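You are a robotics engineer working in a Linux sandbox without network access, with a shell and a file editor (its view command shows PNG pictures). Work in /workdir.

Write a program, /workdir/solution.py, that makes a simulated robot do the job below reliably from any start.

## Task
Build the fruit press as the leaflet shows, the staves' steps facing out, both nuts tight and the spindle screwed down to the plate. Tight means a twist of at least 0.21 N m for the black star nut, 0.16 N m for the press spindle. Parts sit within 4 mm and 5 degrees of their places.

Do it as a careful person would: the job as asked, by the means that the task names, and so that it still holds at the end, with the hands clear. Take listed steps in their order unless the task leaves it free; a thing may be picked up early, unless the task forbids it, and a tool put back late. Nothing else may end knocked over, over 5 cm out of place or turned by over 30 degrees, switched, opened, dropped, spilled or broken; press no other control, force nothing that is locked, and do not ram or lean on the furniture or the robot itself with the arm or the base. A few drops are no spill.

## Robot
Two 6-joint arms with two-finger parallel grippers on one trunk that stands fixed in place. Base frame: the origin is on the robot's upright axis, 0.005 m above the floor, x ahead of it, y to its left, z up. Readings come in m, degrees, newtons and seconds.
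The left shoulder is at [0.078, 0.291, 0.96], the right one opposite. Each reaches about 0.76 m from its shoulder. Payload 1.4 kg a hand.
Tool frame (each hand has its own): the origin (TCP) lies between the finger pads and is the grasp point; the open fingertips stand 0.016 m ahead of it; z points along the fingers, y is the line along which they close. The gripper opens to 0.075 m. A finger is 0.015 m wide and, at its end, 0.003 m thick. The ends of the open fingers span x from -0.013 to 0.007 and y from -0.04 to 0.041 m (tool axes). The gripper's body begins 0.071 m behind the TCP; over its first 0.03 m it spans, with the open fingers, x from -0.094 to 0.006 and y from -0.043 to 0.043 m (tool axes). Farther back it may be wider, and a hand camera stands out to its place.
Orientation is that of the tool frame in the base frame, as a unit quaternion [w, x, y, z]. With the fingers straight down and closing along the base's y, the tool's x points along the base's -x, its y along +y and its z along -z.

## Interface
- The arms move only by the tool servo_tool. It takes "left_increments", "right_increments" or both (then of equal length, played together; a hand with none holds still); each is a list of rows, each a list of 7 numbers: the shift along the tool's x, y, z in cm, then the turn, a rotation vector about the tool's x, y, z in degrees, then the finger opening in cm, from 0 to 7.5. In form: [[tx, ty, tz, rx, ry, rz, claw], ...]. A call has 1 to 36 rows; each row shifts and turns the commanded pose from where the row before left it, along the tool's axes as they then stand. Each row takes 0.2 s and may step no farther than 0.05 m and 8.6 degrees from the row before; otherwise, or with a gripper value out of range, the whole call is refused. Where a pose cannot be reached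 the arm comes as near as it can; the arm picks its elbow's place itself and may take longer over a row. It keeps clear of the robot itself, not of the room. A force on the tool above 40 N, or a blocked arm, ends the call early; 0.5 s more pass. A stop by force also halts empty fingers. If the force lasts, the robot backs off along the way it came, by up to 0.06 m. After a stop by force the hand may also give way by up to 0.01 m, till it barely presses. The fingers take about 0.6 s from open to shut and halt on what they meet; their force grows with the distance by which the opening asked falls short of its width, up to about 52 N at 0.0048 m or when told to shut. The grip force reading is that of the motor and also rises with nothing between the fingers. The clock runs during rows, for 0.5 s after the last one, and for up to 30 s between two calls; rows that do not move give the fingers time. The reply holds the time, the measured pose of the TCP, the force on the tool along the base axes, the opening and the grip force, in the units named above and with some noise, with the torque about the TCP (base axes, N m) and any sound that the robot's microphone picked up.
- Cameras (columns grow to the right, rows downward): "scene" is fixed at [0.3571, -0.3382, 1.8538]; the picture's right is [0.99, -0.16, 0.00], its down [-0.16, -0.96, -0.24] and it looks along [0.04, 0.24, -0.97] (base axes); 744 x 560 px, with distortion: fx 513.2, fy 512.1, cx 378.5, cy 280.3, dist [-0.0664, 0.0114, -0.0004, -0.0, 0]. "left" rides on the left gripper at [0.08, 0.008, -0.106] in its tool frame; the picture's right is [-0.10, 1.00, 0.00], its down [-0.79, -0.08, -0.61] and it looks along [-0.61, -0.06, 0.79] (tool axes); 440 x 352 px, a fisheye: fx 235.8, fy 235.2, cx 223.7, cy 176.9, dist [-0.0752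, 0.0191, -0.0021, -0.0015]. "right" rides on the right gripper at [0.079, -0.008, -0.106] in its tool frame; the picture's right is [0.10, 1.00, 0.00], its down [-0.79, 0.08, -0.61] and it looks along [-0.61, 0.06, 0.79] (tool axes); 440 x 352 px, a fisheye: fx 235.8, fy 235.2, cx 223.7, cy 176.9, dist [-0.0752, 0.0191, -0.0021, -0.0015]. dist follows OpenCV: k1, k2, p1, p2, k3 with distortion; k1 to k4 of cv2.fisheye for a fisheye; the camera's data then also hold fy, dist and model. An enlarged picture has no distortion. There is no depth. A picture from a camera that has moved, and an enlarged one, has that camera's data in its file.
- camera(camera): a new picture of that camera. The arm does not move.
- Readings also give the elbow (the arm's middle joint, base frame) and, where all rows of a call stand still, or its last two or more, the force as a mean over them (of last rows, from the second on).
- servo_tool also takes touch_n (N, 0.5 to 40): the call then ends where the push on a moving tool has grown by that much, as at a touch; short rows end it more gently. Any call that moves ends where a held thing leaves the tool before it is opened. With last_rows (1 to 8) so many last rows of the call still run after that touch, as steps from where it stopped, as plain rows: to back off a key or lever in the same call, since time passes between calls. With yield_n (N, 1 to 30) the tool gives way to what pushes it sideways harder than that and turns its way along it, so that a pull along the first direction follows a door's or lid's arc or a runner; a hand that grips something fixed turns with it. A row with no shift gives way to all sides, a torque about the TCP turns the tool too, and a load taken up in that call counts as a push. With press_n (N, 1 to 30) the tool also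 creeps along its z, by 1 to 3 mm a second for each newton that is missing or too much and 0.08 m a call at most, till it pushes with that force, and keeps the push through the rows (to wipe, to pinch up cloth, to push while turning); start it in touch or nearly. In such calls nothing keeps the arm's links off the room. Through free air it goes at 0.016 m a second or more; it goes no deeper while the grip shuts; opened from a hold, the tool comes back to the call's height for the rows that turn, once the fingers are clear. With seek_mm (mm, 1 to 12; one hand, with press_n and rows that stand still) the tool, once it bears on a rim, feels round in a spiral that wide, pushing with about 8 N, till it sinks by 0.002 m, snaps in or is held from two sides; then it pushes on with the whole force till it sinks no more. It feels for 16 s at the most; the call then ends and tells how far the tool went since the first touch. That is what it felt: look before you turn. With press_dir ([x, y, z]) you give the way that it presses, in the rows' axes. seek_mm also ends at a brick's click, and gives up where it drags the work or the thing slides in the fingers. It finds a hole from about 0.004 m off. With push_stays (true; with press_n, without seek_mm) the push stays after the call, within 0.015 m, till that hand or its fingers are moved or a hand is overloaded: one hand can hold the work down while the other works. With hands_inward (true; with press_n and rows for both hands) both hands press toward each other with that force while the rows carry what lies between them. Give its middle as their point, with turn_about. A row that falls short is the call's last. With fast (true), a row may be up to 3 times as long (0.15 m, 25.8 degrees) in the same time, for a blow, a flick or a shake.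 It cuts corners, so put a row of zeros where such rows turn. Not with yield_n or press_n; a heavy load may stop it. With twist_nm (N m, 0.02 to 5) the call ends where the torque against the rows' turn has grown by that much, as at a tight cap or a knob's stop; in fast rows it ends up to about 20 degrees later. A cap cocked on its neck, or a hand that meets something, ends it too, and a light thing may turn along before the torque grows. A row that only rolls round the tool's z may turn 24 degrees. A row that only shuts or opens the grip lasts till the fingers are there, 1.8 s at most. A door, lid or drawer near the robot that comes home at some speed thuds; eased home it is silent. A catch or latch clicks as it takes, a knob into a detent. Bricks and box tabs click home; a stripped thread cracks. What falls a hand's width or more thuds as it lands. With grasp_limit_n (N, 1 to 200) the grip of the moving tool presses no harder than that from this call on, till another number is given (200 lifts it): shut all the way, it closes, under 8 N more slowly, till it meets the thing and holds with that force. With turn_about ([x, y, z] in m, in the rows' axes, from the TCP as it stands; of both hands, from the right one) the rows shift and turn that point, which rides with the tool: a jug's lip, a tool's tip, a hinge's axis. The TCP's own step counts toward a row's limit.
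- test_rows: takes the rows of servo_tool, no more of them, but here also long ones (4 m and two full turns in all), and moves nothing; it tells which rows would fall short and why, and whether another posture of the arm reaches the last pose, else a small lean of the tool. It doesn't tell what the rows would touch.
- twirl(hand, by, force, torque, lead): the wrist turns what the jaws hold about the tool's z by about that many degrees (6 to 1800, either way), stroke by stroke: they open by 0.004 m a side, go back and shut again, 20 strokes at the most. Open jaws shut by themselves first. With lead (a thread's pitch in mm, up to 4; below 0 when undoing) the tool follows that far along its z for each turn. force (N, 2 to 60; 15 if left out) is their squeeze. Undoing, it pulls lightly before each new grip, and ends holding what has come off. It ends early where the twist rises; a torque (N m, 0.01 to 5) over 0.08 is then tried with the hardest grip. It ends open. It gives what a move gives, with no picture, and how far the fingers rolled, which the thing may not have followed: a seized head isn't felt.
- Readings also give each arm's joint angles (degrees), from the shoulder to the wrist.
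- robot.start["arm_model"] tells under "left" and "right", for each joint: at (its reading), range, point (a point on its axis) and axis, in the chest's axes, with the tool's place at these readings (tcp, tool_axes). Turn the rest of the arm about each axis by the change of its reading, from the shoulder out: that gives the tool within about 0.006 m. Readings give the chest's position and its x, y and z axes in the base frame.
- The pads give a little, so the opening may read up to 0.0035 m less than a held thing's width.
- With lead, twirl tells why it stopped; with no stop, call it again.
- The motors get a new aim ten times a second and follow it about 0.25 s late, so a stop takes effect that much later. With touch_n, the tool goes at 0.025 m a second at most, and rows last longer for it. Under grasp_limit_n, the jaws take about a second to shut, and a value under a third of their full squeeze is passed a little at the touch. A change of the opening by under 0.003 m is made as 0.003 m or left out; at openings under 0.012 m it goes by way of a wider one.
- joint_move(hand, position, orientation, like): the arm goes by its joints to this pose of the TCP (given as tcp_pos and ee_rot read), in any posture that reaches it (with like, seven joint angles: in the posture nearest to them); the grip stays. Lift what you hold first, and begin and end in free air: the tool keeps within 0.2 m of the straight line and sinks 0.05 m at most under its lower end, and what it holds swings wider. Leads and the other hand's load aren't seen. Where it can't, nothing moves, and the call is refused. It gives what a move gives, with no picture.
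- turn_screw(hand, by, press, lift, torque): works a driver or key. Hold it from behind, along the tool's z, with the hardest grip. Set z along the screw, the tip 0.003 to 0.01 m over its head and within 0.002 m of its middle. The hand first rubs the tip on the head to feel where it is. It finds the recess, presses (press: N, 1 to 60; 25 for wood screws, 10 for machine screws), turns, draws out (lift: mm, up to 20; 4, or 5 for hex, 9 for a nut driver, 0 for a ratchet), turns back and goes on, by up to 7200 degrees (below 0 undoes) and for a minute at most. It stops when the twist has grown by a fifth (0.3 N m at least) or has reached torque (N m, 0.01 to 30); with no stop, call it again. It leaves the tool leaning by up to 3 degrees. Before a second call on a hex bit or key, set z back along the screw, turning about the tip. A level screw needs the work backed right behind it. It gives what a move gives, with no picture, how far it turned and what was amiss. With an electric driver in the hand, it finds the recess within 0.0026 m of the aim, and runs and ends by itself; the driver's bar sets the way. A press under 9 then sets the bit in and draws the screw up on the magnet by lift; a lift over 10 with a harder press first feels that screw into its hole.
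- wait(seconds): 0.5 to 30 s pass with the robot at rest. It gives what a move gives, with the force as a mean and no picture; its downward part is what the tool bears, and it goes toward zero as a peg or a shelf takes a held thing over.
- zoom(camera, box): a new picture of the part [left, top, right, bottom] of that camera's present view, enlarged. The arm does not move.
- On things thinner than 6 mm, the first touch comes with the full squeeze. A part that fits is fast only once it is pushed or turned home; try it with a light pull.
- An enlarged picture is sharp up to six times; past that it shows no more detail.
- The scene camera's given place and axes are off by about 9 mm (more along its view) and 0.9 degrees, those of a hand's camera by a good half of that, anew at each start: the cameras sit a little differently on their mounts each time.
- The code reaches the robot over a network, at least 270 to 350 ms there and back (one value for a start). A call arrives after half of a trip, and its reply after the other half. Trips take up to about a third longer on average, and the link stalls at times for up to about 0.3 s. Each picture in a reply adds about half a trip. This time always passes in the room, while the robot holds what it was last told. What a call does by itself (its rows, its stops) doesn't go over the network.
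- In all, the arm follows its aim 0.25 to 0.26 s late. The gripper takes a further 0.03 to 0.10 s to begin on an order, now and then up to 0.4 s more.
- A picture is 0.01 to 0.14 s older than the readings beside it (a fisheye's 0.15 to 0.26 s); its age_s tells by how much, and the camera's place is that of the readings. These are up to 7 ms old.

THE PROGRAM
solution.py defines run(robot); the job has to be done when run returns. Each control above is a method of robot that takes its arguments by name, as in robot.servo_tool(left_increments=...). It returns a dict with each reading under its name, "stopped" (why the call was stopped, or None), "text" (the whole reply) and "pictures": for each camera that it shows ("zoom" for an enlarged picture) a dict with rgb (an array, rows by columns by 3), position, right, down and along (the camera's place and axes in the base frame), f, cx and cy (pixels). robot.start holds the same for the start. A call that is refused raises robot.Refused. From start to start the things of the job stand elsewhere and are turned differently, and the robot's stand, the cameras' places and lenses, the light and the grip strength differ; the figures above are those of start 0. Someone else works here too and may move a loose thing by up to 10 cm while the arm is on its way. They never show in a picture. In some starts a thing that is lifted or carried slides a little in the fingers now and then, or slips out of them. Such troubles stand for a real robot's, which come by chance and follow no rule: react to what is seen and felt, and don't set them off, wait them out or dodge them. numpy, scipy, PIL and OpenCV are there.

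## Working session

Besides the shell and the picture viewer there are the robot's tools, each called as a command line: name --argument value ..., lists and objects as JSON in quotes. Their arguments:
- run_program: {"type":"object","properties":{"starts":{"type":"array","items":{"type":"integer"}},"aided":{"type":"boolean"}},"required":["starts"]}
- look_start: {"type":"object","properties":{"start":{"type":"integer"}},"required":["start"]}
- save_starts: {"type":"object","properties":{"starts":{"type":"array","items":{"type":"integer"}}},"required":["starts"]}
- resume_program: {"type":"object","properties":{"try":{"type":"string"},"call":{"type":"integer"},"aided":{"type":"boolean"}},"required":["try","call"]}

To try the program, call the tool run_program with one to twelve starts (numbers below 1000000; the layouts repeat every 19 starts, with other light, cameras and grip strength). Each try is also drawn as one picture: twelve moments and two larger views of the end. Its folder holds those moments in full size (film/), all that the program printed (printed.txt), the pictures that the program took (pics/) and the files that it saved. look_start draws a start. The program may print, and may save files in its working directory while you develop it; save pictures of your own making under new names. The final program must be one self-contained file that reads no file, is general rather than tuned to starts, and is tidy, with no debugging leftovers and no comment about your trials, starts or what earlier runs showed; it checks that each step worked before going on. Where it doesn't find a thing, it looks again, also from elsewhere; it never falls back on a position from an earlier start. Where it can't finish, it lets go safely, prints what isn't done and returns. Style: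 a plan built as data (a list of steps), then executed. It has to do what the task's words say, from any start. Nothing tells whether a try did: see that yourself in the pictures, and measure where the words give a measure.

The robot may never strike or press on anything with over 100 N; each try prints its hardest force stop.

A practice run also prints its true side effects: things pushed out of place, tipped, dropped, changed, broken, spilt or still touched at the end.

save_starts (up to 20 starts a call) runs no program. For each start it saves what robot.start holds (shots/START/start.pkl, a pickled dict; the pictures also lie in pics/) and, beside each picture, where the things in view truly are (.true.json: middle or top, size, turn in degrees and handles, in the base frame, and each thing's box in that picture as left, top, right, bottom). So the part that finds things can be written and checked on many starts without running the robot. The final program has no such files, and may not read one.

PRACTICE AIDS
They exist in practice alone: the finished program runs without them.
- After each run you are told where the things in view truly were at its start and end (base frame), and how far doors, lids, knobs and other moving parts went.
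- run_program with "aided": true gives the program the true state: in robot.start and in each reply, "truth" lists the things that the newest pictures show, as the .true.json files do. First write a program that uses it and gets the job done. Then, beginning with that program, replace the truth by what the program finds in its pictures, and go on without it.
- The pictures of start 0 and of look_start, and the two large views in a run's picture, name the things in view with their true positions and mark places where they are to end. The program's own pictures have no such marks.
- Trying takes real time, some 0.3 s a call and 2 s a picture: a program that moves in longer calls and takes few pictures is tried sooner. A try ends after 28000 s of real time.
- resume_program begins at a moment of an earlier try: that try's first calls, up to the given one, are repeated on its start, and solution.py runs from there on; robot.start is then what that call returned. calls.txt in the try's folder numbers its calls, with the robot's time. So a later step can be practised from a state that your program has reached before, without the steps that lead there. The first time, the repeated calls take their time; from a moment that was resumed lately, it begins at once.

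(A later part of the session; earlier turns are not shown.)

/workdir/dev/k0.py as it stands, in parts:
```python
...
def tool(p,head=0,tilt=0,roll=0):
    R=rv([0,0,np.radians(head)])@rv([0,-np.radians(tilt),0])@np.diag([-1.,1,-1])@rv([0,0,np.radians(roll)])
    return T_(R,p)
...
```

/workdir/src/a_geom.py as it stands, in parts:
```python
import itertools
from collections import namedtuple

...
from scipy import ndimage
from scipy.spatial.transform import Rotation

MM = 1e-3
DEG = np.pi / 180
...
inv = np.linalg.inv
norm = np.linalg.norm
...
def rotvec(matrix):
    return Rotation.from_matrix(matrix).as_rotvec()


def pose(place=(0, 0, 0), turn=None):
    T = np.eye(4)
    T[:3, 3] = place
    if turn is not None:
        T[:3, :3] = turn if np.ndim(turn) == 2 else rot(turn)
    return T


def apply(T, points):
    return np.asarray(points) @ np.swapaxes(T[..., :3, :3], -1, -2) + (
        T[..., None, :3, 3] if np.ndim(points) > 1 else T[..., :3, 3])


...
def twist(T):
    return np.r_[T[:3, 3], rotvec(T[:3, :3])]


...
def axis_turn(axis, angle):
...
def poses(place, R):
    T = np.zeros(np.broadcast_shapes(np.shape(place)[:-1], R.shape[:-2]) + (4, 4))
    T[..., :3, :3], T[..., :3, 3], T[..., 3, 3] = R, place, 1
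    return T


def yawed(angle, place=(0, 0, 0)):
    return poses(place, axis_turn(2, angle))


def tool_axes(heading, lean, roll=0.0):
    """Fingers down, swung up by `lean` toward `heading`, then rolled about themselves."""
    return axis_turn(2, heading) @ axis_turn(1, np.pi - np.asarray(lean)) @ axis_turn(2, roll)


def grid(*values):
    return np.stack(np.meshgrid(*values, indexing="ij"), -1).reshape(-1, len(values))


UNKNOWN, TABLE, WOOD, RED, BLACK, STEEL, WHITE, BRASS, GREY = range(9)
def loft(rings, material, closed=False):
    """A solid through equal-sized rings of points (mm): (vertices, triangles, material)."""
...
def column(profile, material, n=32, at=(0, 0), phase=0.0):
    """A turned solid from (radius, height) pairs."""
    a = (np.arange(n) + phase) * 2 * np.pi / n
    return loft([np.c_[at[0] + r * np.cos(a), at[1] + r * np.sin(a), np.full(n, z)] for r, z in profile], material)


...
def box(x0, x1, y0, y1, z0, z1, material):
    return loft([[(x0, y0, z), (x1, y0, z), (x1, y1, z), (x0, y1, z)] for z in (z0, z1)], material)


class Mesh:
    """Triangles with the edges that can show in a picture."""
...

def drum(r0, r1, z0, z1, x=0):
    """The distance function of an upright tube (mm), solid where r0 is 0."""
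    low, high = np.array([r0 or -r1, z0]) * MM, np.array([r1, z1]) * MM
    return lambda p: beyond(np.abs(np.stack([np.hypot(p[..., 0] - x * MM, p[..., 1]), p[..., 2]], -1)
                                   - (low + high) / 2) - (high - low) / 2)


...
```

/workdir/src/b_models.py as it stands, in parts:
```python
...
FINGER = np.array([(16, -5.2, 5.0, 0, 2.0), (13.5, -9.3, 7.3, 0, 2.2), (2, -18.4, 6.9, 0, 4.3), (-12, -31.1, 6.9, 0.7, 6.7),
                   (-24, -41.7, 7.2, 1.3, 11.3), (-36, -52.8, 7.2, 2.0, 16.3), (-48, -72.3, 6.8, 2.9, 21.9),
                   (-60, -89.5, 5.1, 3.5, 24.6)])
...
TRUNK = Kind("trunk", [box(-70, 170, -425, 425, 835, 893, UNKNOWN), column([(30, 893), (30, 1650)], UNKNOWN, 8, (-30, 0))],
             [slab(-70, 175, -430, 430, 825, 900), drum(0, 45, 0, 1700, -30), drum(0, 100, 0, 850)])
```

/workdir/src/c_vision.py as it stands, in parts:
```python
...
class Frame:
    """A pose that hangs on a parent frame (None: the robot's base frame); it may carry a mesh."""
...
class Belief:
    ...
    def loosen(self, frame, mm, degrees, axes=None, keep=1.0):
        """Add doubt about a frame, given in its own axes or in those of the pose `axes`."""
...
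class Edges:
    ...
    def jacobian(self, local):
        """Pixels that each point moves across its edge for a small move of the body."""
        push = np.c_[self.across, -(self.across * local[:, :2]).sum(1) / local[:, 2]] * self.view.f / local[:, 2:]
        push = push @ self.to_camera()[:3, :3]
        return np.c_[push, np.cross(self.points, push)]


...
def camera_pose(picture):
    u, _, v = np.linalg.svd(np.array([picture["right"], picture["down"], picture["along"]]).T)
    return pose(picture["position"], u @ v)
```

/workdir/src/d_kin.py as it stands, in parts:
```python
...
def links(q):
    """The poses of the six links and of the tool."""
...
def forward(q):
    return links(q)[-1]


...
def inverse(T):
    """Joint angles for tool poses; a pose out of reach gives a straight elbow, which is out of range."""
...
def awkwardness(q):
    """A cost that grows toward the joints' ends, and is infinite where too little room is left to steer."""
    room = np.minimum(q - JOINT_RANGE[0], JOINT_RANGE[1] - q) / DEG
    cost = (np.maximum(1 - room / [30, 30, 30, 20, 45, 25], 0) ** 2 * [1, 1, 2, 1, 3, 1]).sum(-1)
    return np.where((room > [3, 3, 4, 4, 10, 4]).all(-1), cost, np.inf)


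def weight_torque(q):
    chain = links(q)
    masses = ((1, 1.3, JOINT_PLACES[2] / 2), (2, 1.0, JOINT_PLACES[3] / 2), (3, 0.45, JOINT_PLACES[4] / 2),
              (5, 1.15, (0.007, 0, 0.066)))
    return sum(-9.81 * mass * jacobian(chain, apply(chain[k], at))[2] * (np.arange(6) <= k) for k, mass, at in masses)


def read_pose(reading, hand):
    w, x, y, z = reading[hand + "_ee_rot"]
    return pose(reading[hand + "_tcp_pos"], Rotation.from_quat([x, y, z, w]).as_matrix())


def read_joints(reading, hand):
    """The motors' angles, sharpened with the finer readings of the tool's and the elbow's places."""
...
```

```bash
cd /workdir && cat > src/e_arm.py <<'EOF'


# ---------------------------------------------------------------- an arm with soft, sticky joints

STIFFNESS = np.array([80, 80, 80, 10, 10, 10])
TRAIL = np.array([0.3, 0.3, 0.3, 0.75, 0.75, 0.75])
FRICTION = np.array([0.55, 1.5, 0.95, 1.25, 1.3, 0.85]) * DEG
JERK = np.array([0.12, 0.3, 0.35, 0.14, 0.12, 0.12]) * DEG
SAG = np.array([0, 0.035, 0.035, 0.22, 0.2, 0]) * DEG
JOINT_SETS = np.array(list(itertools.product((0, 1), repeat=6))[1:])
WIDE_OPEN = 0.075


class Trouble(Exception):
    """A step did not work out."""


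class Stopped(Trouble):
    """The robot ended a move early."""


def finger_mesh(side):
    return Mesh([loft([[(x0, side * a, z), (x1, side * a, z), (x1, side * b, z), (x0, side * b, z)]
                       for z, x0, x1, a, b in FINGER], BLACK)])


def arm_balls():
    """Balls that cover an arm with some room to spare: link, finger side, x, y, z and radius."""
    balls = []
    for z in (14.8, 10, 4, -3, -11, -20, -31, -43, -55):
        x0, x1, inner, outer = (np.interp(-z, -FINGER[:, 0], FINGER[:, k]) for k in range(1, 5))
        r = (outer - inner) / 2
        for x, side in grid(np.linspace(x0 + r, x1 - r, int((x1 - x0) / (5 + 1.5 * r)) + 1), (-1, 1)):
            balls.append((6, side, x, side * (inner + r), z, r + max(-z, 0) / 20))
    balls += [(6, 0, x, y, -76, 21) for x, y in grid((-80, -56, -32, -8), (-36, -12, 12, 36))]
    balls += [(6, 0, -44, 0, z, 39) for z in (-110, -145, -180)]
    balls += [(6, 0, x, 0, -115, 16) for x in (10, 35, 60)] + [(6, 0, 88, y, -115, 26) for y in (-7, 7)]
    balls += [(3, 0, 0, 0, 0, 52), (3, 0, -55, 0, 74, 50), (3, 0, -45, 0, 30, 45)]
    balls += [(2, 0, -60, 0, z, 55) for z in range(50, 251, 50)] + [(2, 0, -15, 0, 0, 70)]
    balls += [(1, 0, 0, 0, z, 50) for z in (120, 170, 220)]
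    balls = np.array(balls)
    return balls[:, 0].astype(int), balls[:, 1], balls[:, 2:5] * MM, balls[:, 5] * MM


BALL_LINK, BALL_SIDE, BALL_PLACE, BALL_RADIUS = arm_balls()
FINGER_MESHES = [finger_mesh(side) for side in (-1, 1)]
GRIPPER_MESH = Mesh([box(-95, 8, -50, 50, -92, -59, UNKNOWN), column([(33, -200), (33, -92)], UNKNOWN, 10, (-44, 0)),
                     box(-15, 105, -20, 20, -132, -109, UNKNOWN)])
LINK_MESHES = [Mesh([solid]) for solid in (
    column([(52, -65), (52, 45)], UNKNOWN, 10), box(-38, 38, -48, 48, -35, 300, UNKNOWN),
    box(-100, -15, -42, 42, -30, 280, UNKNOWN), box(-90, 38, -40, 40, -38, 108, UNKNOWN))] + [None, None]


class Arm:
    """Where an arm truly is, as far as the cameras have shown, and how to bring it somewhere in spite of friction."""

    def __init__(self, robot, hand, belief):
        self.robot, self.hand, self.belief = robot, hand, belief
        self.root = link = Frame(pose(SHOULDER[hand], -0.8 * DEG * Y))
        belief.loosen(link, (9, 9, 4), (0.3, 0.4, 0.3))
        self.links = []
        for axis, doubt, mesh in zip(JOINT_AXES, (0.7, 0.4, 0.4, 2.5, 1.8, 2.2), LINK_MESHES):
            link = Frame(pose(), Frame(pose(), link), mesh)
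            belief.loosen(link, 0, doubt * np.eye(3)[axis])
            self.links.append(link)
        self.flange = Frame(pose(TCP), link)
        self.tool = Frame(pose(), self.flange, GRIPPER_MESH)
        self.fingers = [Frame(pose(), self.tool, mesh) for mesh in FINGER_MESHES]
        self.bodies = [*self.links[:4], self.tool, *self.fingers]
        mount = inv(read_pose(robot.start, hand)) @ camera_pose(robot.start["pictures"][hand])
        self.eye = Eye(robot, hand, Frame(mount, self.tool))
        belief.loosen(self.flange, 1, 0.3).loosen(self.eye.frame, 5, 0.5)
        self.q = self.aim = read_joints(robot.start, hand)
        self.opening = self.width = min(robot.start[hand + "_width"], WIDE_OPEN)
        self.lag, self.kick = np.array([FRICTION, FRICTION]), np.zeros((2, 6))
        self.held = None
        self.note(robot.start)

    def give(self):
        torque = STIFFNESS * (self.aim - self.q) - weight_torque(self.q)
        return -0.17 * DEG * np.tanh(torque / 0.3) - SAG * torque

    def note(self, reading):
        q = read_joints(reading, self.hand)
        keep = np.exp(-norm(q - self.q) / (40 * DEG) - 0.02)
        self.q, self.width = q, reading[self.hand + "_width"]
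        for link, axis, place, angle in zip(self.links, JOINT_AXES, JOINT_PLACES, q + self.give()):
            link.parent.local = poses(place, axis_turn(axis, angle))
        for finger, side in zip(self.fingers, (-1, 1)):
            finger.local = pose(side * self.width / 2 * Y)
        play, fresh = keep * twist(self.tool.local), np.sqrt(1 - keep ** 2)
        self.tool.local = pose(play[:3], play[3:])
        self.belief.loosen(self.tool, 0.7 * fresh, 0.15 * fresh, keep=keep)

    def offsets(self):
        return self.give() + [rotvec(link.local[:3, :3])[axis] for link, axis in zip(self.links, JOINT_AXES)]

    def solve(self, T):
        """The joint readings at which the tool truly has these poses."""
        return inverse(inv(self.root.T) @ T @ (inv(self.flange.local) @ pose(TCP))) - self.offsets()

    def toward(self, T):
        """As solve, but exact for poses near the present one."""
        return self.q + self.solve(T) - self.solve(self.tool.T)

    def chain(self, q):
        chain = self.root.T @ links(q + self.offsets())
        chain[6] = chain[5] @ self.flange.local
        return chain

    def balls(self, chain, opening):
        T = np.moveaxis(chain[BALL_LINK], 0, -3)
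        places = BALL_PLACE + np.multiply.outer(opening, BALL_SIDE[:, None] * Y / 2)
        return np.einsum("...ij,...j->...i", T[..., :3, :3], places) + T[..., :3, 3]

    def distance(self, points, within):
        centres = self.balls(self.chain(self.q), self.width)
        low, high = centres.min(0) - within - 0.07, centres.max(0) + within + 0.07
        near = np.all((points > low) & (points < high), 1)
        distance = np.full(len(points), within)
        distance[near] = (cdist(points[near], centres) - BALL_RADIUS - 0.015).min(1)
        return distance

    def strain(self, force, point, q):
        """How far the motors' aims must lead for the tool to exert a force at one of its points."""
        chain = self.chain(q)
        return force @ jacobian(chain, apply(chain[6], point))[:3] / STIFFNESS

    def burden(self, q):
        if self.held is None:
            return np.zeros(6)
        return self.strain(9.81 * self.held.kind.mass * Z, apply(self.held.local, self.held.mesh.centre), q)

    def send(self, aims, **options):
        rows = []
        for aim in np.clip(aims, *JOINT_RANGE):
            step = twist(inv(forward(self.aim)) @ forward(aim))
            count = int(max(norm(step[:3]) / 0.046, norm(step[3:]) / (8 * DEG))) + 1
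            way = forward(np.linspace(self.aim, aim, count + 1))
            for A, B in zip(way, way[1:]):
                rows.append([*(twist(inv(A) @ B) / np.repeat([0.01, DEG], 3)).tolist(), float(self.opening * 100)])
            self.aim = aim
        for k in range(0, len(rows), 36):
            reading = self.robot.servo_tool(**{self.hand + "_increments": rows[k:k + 36]}, **options)
            if reading["stopped"]:
                self.regain(reading)
                raise Stopped(reading["stopped"])
        self.note(reading)

    def regain(self, reading):
        """After a stop the motors' aim is unknown: set it to where the arm stands."""
        self.aim = read_joints(reading, self.hand)
        T = READING_ROOT[self.hand] @ forward(self.aim)
        with contextlib.suppress(self.robot.Refused):
            reading = self.robot.joint_move(hand=self.hand, position=T[:3, 3].tolist(),
                                            orientation=np.roll(Rotation.from_matrix(T[:3, :3]).as_quat(), 1).tolist(),
                                            like=list(reading[self.hand + "_joint angles"]))
        self.note(reading)

    def follow(self, path, learn=True, extra=0.0, **options):
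        """Go along joint angles, one set a row, leading each joint by its friction; then ease off."""
        path = np.vstack([self.q, path])
        speed = np.diff(path, axis=0)
        way = np.clip(speed / (0.04 * DEG), -1, 1)
        burden = np.linspace(self.burden(path[0]), self.burden(path[-1]), len(speed))
        aims = path[1:] + way * np.where(way > 0, *self.lag) + burden + extra
        self.send([*(aims + TRAIL * speed), aims[-1], aims[-1], path[-1] + burden[-1]], **options)
        if learn:
            steady = (np.abs(way[-3:].mean(0)) > 0.99) & (np.abs(speed[-3:].sum(0)) > 0.3 * DEG)
            short = np.clip((path[-1] - self.q) * way[-1] * steady, -DEG, DEG)
            self.lag[(way[-1] < 0).astype(int), range(6)] += 0.45 * short
            self.lag = np.clip(self.lag, 0.3 * FRICTION, 2 * FRICTION)

    def travel(self, waypoints):
        path = [self.q]
        for goal in waypoints:
            start = path[-1]
            way = forward(np.linspace(start, goal, 5))
            steps = np.array([twist(inv(A) @ B) for A, B in zip(way, way[1:])])
            count = int(max(norm(steps[:, :3], axis=1).sum() / 0.03, norm(steps[:, 3:], axis=1).sum() / (5.2 * DEG))) + 3
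            t = np.linspace(0, 1, count)[1:, None]
            path += list(start + (goal - start) * t * t * (3 - 2 * t))
        self.follow(path[1:])

    def glide(self, T, step=0.006, learn=True):
        """Move the tool along a straight line."""
        start = self.tool.T
        move = twist(inv(start) @ T)
        count = int(max(norm(move[:3]) / step, norm(move[3:]) / (2 * DEG))) + 2
        way = np.array([start @ pose(t * move[:3], t * move[3:]) for t in np.linspace(0, 1, count)[1:]])
        self.follow(self.toward(way), learn)

    def nudge(self, change):
        """Turn joints by small angles; the smallest are made by a short pulse, which jerks less than a steady pull."""
        start, way, size = self.q, np.sign(change), np.abs(change)
        slot, small = ((way < 0).astype(int), range(6)), size < 0.5 * DEG
        rest = start + change + self.burden(start)
        pull = rest + way * self.lag[slot] * ~small
        pulse = pull + way * (1.45 * self.lag[slot] + self.kick[slot] + size) * small
        self.send([pull] * (0 if small.all() else 3) + [pulse, rest])
        short = np.clip(size - (self.q - start) * way, -0.7 * DEG, 0.7 * DEG)
        stuck = short > 0.7 * size
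        self.kick[slot] = np.clip(self.kick[slot] + (short + 0.08 * DEG * stuck) * small, -0.6 * FRICTION, 0.9 * DEG)
        self.lag[slot] = np.clip(self.lag[slot] + 0.45 * short * ~small, 0.3 * FRICTION, 2 * FRICTION)

    def settle(self, T, point=(0, 0, 0), mm=(1, 1, 1.5), degrees=(1.5, 1.5, 1.5), tries=10):
        """Bring the tool to a pose, judged at one of its points, with the joints that move most finely."""
        weight = 1 / np.r_[np.multiply(mm, MM), np.multiply(degrees, DEG)]
        for left in range(tries, -1, -1):
            now = self.tool.T
            miss = weight * np.r_[apply(T, point) - apply(now, point), rotvec(T[:3, :3] @ now[:3, :3].T)]
            LOG("   settle", miss / weight / np.repeat([MM, DEG], 3))  # DEV
            if norm(miss) < 1 or not left:
                return norm(miss)
            J = weight[:, None] * jacobian(self.chain(self.q), apply(now, point))
            used = J * JOINT_SETS[:, None]
            changes = np.linalg.solve(used.transpose(0, 2, 1) @ used + np.eye(6) / (12 * DEG) ** 2, (miss @ used)[..., None])[..., 0]
            rest = norm(changes @ J.T - miss, axis=1)
            roughness = JOINT_SETS @ (norm(J, axis=0) * JERK) ** 2
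            self.nudge(changes[np.argmin(roughness + rest ** 2 + 1e3 * np.maximum(rest - 0.75, 0))])

    def grip(self, opening, squeeze=200):
        self.opening = float(np.clip(opening, 0, WIDE_OPEN))
        self.send([self.aim] * 2, grasp_limit_n=squeeze)

    def relax(self):
        self.send([self.q + self.burden(self.q)])
EOF
python - <<'EOF'
import re
p='/workdir/src/a_geom.py'; s=open(p).read()
s=s.replace("import itertools\n","import contextlib\nimport itertools\n").replace("from scipy.spatial.transform","from scipy.sparse.csgraph import dijkstra\nfrom scipy.spatial.distance import cdist\nfrom scipy.spatial.transform")
s=s.replace('''def drum(r0, r1, z0, z1, x=0):''','''def drum(r0, r1, z0, z1, x=0, y=0):''').replace("p[..., 0] - x * MM, p[..., 1])","p[..., 0] - x * MM, p[..., 1] - y * MM)")
open(p,'w').write(s)
p='/workdir/src/b_models.py'; s=open(p).read()
s=s.replace("drum(0, 100, 0, 850)])","drum(0, 100, 0, 850),\n              drum(0, 55, 890, 1010, 60, -300), drum(0, 55, 890, 1010, 60, 300)])")
open(p,'w').write(s)
EOF
```

```text
(no output)
```

```bash
cd /workdir && cat > src/f_plan.py <<'EOF'


# ---------------------------------------------------------------- planning

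class Thing(Frame):
    """Something in the room."""

    def __init__(self, kind, T, parent):
        super().__init__(T, None, kind.mesh)
        self.kind = kind
        self.put(T, parent)

    def skin(self):
        return apply(self.T, self.kind.skin)

    def centre(self):
        return apply(self.T, self.mesh.centre)

    def distance(self, points, within):
        """The distance of points from the thing, where that is less than `within`."""
        near = cdist([self.centre()], points)[0] < self.mesh.radius + within
        distance = within.copy()
        if near.any():
            distance[near] = self.kind.distance(apply(inv(self.T), points[near]))
        return distance


def room(points, obstacles, radius=0.0, enough=0.03):
    """The least gap between the obstacles and each set of balls."""
    radius = np.broadcast_to(radius, points.shape[:-1]).ravel()
    distance = within = radius + enough
    for obstacle in obstacles:
        distance = np.minimum(distance, obstacle.distance(points.reshape(-1, 3), within))
    return (distance - radius).reshape(points.shape[:-1]).min(-1)


def clearance(arm, q, obstacles, opening=None):
    """The least gap round an arm in each posture: with what it holds, or empty at another opening."""
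    chain = arm.chain(q)
    gap = room(arm.balls(chain, max(arm.width, arm.opening) if opening is None else opening), obstacles, BALL_RADIUS)
    if opening is None and arm.held:
        gap = np.minimum(gap, room(apply(chain[6] @ arm.held.local, arm.held.kind.skin), obstacles))
    return gap


def raised(arm, q, height):
    """A posture with the tool higher up, and otherwise much the same."""
    for _ in range(6):
        chain = arm.chain(q)
        J = jacobian(chain, chain[6, :3, 3]) * np.repeat([1, 0.1], 3)[:, None]
        q = np.clip(q + np.linalg.solve(J.T @ J + 4e-4 * np.eye(6), J[2] * height / 6), *(JOINT_RANGE + [[3 * DEG], [-3 * DEG]]))
    return q


def route(arm, goal, obstacles):
    """Waypoints in joint space that keep clear of the obstacles, or None."""
    ends = np.array([arm.q, goal])
    tight = np.minimum(clearance(arm, ends, obstacles), 0.022) - 0.002
    if tight[1] < -0.006:
        return None
    span = np.array([0.5, 0.5, 0.4, 0.24, 0.17, 0.1])
    nodes = [*ends, *[raised(arm, q, h) for q in (*ends, ends.mean(0)) for h in (0.04, 0.09, 0.16, 0.26)]]
    rng = np.random.default_rng(0)
    for extra in (0, 40):
        nodes += [nodes[k % 14] + rng.normal(0, 18 * DEG, 6) for k in range(extra)]
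        points = np.array([q for k, q in enumerate(nodes) if k < 2 or (
            (q > JOINT_RANGE[0]).all() and (q < JOINT_RANGE[1]).all() and clearance(arm, q, obstacles) > 0.008)])
        cost = cdist(points * span, points * span) + 0.05
        known = set()
        while True:
            length, before = dijkstra(cost, indices=1, return_predecessors=True)
            if length[0] > 100:
                break
            way = [0]
            while way[-1] != 1:
                way.append(before[way[-1]])
            legs = [leg for leg in zip(way, way[1:]) if leg not in known]
            if not legs:
                return points[way[1:]]
            a, b = legs[0]
            q = np.linspace(points[a], points[b], int(cost[a, b] / 0.012))
            needed = np.minimum((tight + 0.2 * cdist(q * span, ends * span)).min(1), 0.02)
            if (clearance(arm, q, obstacles) < needed).any():
                cost[a, b] = cost[b, a] = 1000
            known.add((a, b))
    return None


def viewpoints(arm, target, obstacles, distances, rolls=(0,)):
    """Free postures from which the hand's camera sees a point beside its fingers, and where the camera then is."""
    heading, slant, distance, roll = grid(np.arange(0, 360, 15) * DEG, np.arange(10, 75, 12) * DEG, distances, rolls).T
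    sight = tool_axes(heading, slant, roll * DEG)
    place = target - sight[:, :, 2] * distance[:, None]
    q = arm.solve(poses(place, sight @ rot(14 * DEG * Y)) @ pose(-arm.eye.frame.local[:3, 3]))
    easy = np.flatnonzero(awkwardness(q) < 0.8)
    free = easy[clearance(arm, q[easy], obstacles, WIDE_OPEN) > 0.025]
    return q[free], place[free]


KEY_BALLS = (BALL_LINK == 6) & ((BALL_PLACE[:, 2] > 0.014) | (BALL_PLACE[:, 0] > 0.08) | (BALL_PLACE[:, 2] < -0.17))
LIFT = [pose(0.04 * Z)]
Carry = namedtuple("Carry", "thing arm grasp to goal")


def rough_costs(world, kind, places):
    """For each place of a part, the cost of each grasp with each arm, heeding only the joints and the table."""
    tools = places[:, None] @ kind.grasps
    costs = np.full((len(places), 2, len(kind.grasps)), np.inf)
    down = tools[..., 2, 2] < 0.2
    for k, arm in enumerate(world.arms):
        costs[:, k][down] = awkwardness(arm.solve(tools[down]))
    some = np.isfinite(costs).any(1)
    low = np.zeros(some.shape, bool)
    low[some] = room(apply(tools[some], BALL_PLACE[KEY_BALLS]), [world.table], BALL_RADIUS[KEY_BALLS]) < 0
    return np.where(low[:, None], np.inf, costs + kind.costs)


def true_costs(world, kind, place, rough, gap, moves, obstacles):
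    """The costs at one place, with the fingers `gap` off the part and room for the given moves from there."""
    costs = np.full(rough.shape, np.inf)
    others = [thing for thing in obstacles if thing is not world.table]
    for k, arm in enumerate(world.arms):
        some = np.flatnonzero(np.isfinite(rough[k]))
        q = arm.solve(np.array([UPRIGHT, *moves])[:, None] @ place @ kind.grasps[some])
        cost = awkwardness(q).max(0) + kind.costs[some]
        some, q, cost = some[cost < np.inf], q[:, cost < np.inf], cost[cost < np.inf]
        balls = arm.balls(arm.chain(q), np.minimum(kind.widths[some] + 2 * gap, WIDE_OPEN))
        spare = room(balls, others, BALL_RADIUS, 0.01).min(0)
        clear = room(balls[0], [world.table, Thing(kind, place, None)], BALL_RADIUS, 0.01) > 0
        costs[k, some] = np.where(clear & (spare > 0), cost + 2 * (1 - spare / 0.01) ** 2, np.inf)
    return costs


def free_places(world, kind, obstacles):
    """Poses in which a part can be put down on the table for a while."""
    spots = apply(world.table.T, grid(np.arange(-0.32, 0.1, 0.035), np.arange(-0.56, 0.57, 0.035), [0.0]))
    reach = cdist(spots[:, :2], [arm.root.T[:2, 3] for arm in world.arms]).min(1)
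    others = [thing for thing in obstacles if thing is not world.table]
    spare = room(spots[:, None] + 0.01 * Z, others, enough=0.13)
    chosen = []
    for k in np.argsort(np.abs(reach - 0.42) / 4 - spare):
        if 0.25 < reach[k] < 0.68 and spare[k] > 0.035 and all(norm(spots[k] - spot) > 0.045 for spot in chosen):
            chosen.append(spots[k])
    yaws = np.arange(0, 359 / kind.turns, 45 if kind.turns == 1 else 22.5) * DEG
    places = np.array([yawed(yaw, spot) @ rest for spot in chosen[:50] for yaw in yaws for rest in kind.rests[:3]]).reshape(-1, 4, 4)
    skins = apply(places, kind.skin)
    on_top = (np.abs(apply(inv(world.table.T), skins)[..., :2]) < (0.345, 0.62)).all((1, 2))
    return places[on_top & (room(skins, others) > 0.015)]


def cheapest(starts, spots, goals):
    """The best way from a start to a goal by up to two spots: its cost, the rows that it uses and its first hold."""
    to_go = [goals.min(0)]
    for _ in range(2 if len(spots) else 0):
        to_go.append((spots + (spots + to_go[-1]).min(1, keepdims=True)).min(0) + 3)
    totals = starts + np.array(to_go)[:, None]
    hops, start, first = np.unravel_index(totals.argmin(), totals.shape)
    rows, hold = [start], first
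    for onward in to_go[:hops][::-1]:
        spot = (spots[:, hold] + (spots + onward).min(1)).argmin()
        hold = (spots[spot] + onward).argmin()
        rows.append(len(starts) + spot)
    return totals.min(), rows + [len(starts) + len(spots) + goals[:, hold].argmin()], first


def plan_carry(world, parts, goals, moves, bias=0.0):
    """The first carry on the best way to bring one of some like parts to one of the goals, or None.

    `moves` lead from a goal to where the hand must also be able to go; `bias` is added to the goals' costs.
    """
    kind, best = parts[0].kind, (np.inf, None)
    rest = [thing for thing in world.things if [thing] != parts]
    for by_table in (False, True):
        places = np.array([*[part.T for part in parts], *(free_places(world, kind, rest) if by_table else []), *goals])
        a, b = len(parts), len(places) - len(goals)
        costs, checked = rough_costs(world, kind, places) + 0.3, set()
        flat = costs.reshape(len(places), -1)
        for _ in range(120):
            total, rows, hold = cheapest(flat[:a], flat[a:b], flat[b:] + np.reshape(bias, (-1, 1)))
            if total == np.inf:
                break
            if checked.issuperset(rows):
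                arm, grasp = divmod(hold, len(kind.grasps))
                carry = Carry(parts[rows[0]], world.arms[arm], grasp, places[rows[1]], rows[1] - b if len(rows) == 2 else None)
                LOG("  plan", kind.name, round(total, 2), rows, carry.arm.hand, grasp, "lean", round(LEANS[grasp % len(LEANS)] / DEG), len(checked))  # DEV
                best = min(best, (total, carry), key=lambda option: option[0])
                break
            for row in set(rows) - checked:
                obstacles = [thing for thing in world.things if thing is not parts[row]] if row < a else rest
                gap, ways = (0.005, LIFT) if row < a else (0.012, LIFT) if row < b else (0.003, moves)
                costs[row] = true_costs(world, kind, places[row], costs[row], gap, ways, obstacles)
                checked.add(row)
        if best[0] < 4.5:
            break
    return best[1]


def filling_costs(world, kind, places, moves):
    """For each place, the cost of filling all others afterwards: a part that is in can block the way to the next."""
    options = []
    for place, rough in zip(places, rough_costs(world, kind, places)):
        costs = true_costs(world, kind, place, rough, 0.003, moves, [t for t in world.things if t not in world.loose(kind)])
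        option = []
        for arm, cost in zip(world.arms, costs):
            some = np.isfinite(cost)
            balls = arm.balls(arm.chain(arm.solve(place @ kind.grasps[some])), kind.widths[some] + 0.006)
            spare = [room(balls, [Thing(kind, other, None)] * (other != place).any().item(), BALL_RADIUS, 0.01) for other in places]
            option.append(np.array([cost[some], *spare]))
        options.append(np.hstack(option))
    count = len(places)
    to_go = np.zeros(2 ** count)
    for filled in range(2 ** count - 2, 0, -1):
        present = np.array([filled >> k & 1 for k in range(count)], bool)
        ways = []
        for k in np.flatnonzero(~present):
            spare = options[k][1:][present].min(0)
            cost = np.where(spare > 0, options[k][0] + 2 * (1 - spare / 0.01) ** 2, np.inf)
            ways.append(cost.min(initial=50) + to_go[filled | 1 << k])
        to_go[filled] = min(ways)
    return to_go[1 << np.arange(count)]
EOF
python - <<'EOF'
p='/workdir/src/e_arm.py'; s=open(p).read()
s=s.replace('''        low, high = centres.min(0) - within - 0.07, centres.max(0) + within + 0.07
        near = np.all((points > low) & (points < high), 1)
        distance = np.full(len(points), within)
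''','''        reach = within[:, None] + 0.085
        near = np.all((points > centres.min(0) - reach) & (points < centres.max(0) + reach), 1)
        distance = within.copy()
''')
open(p,'w').write(s)
EOF
```

```text
(no output)
```

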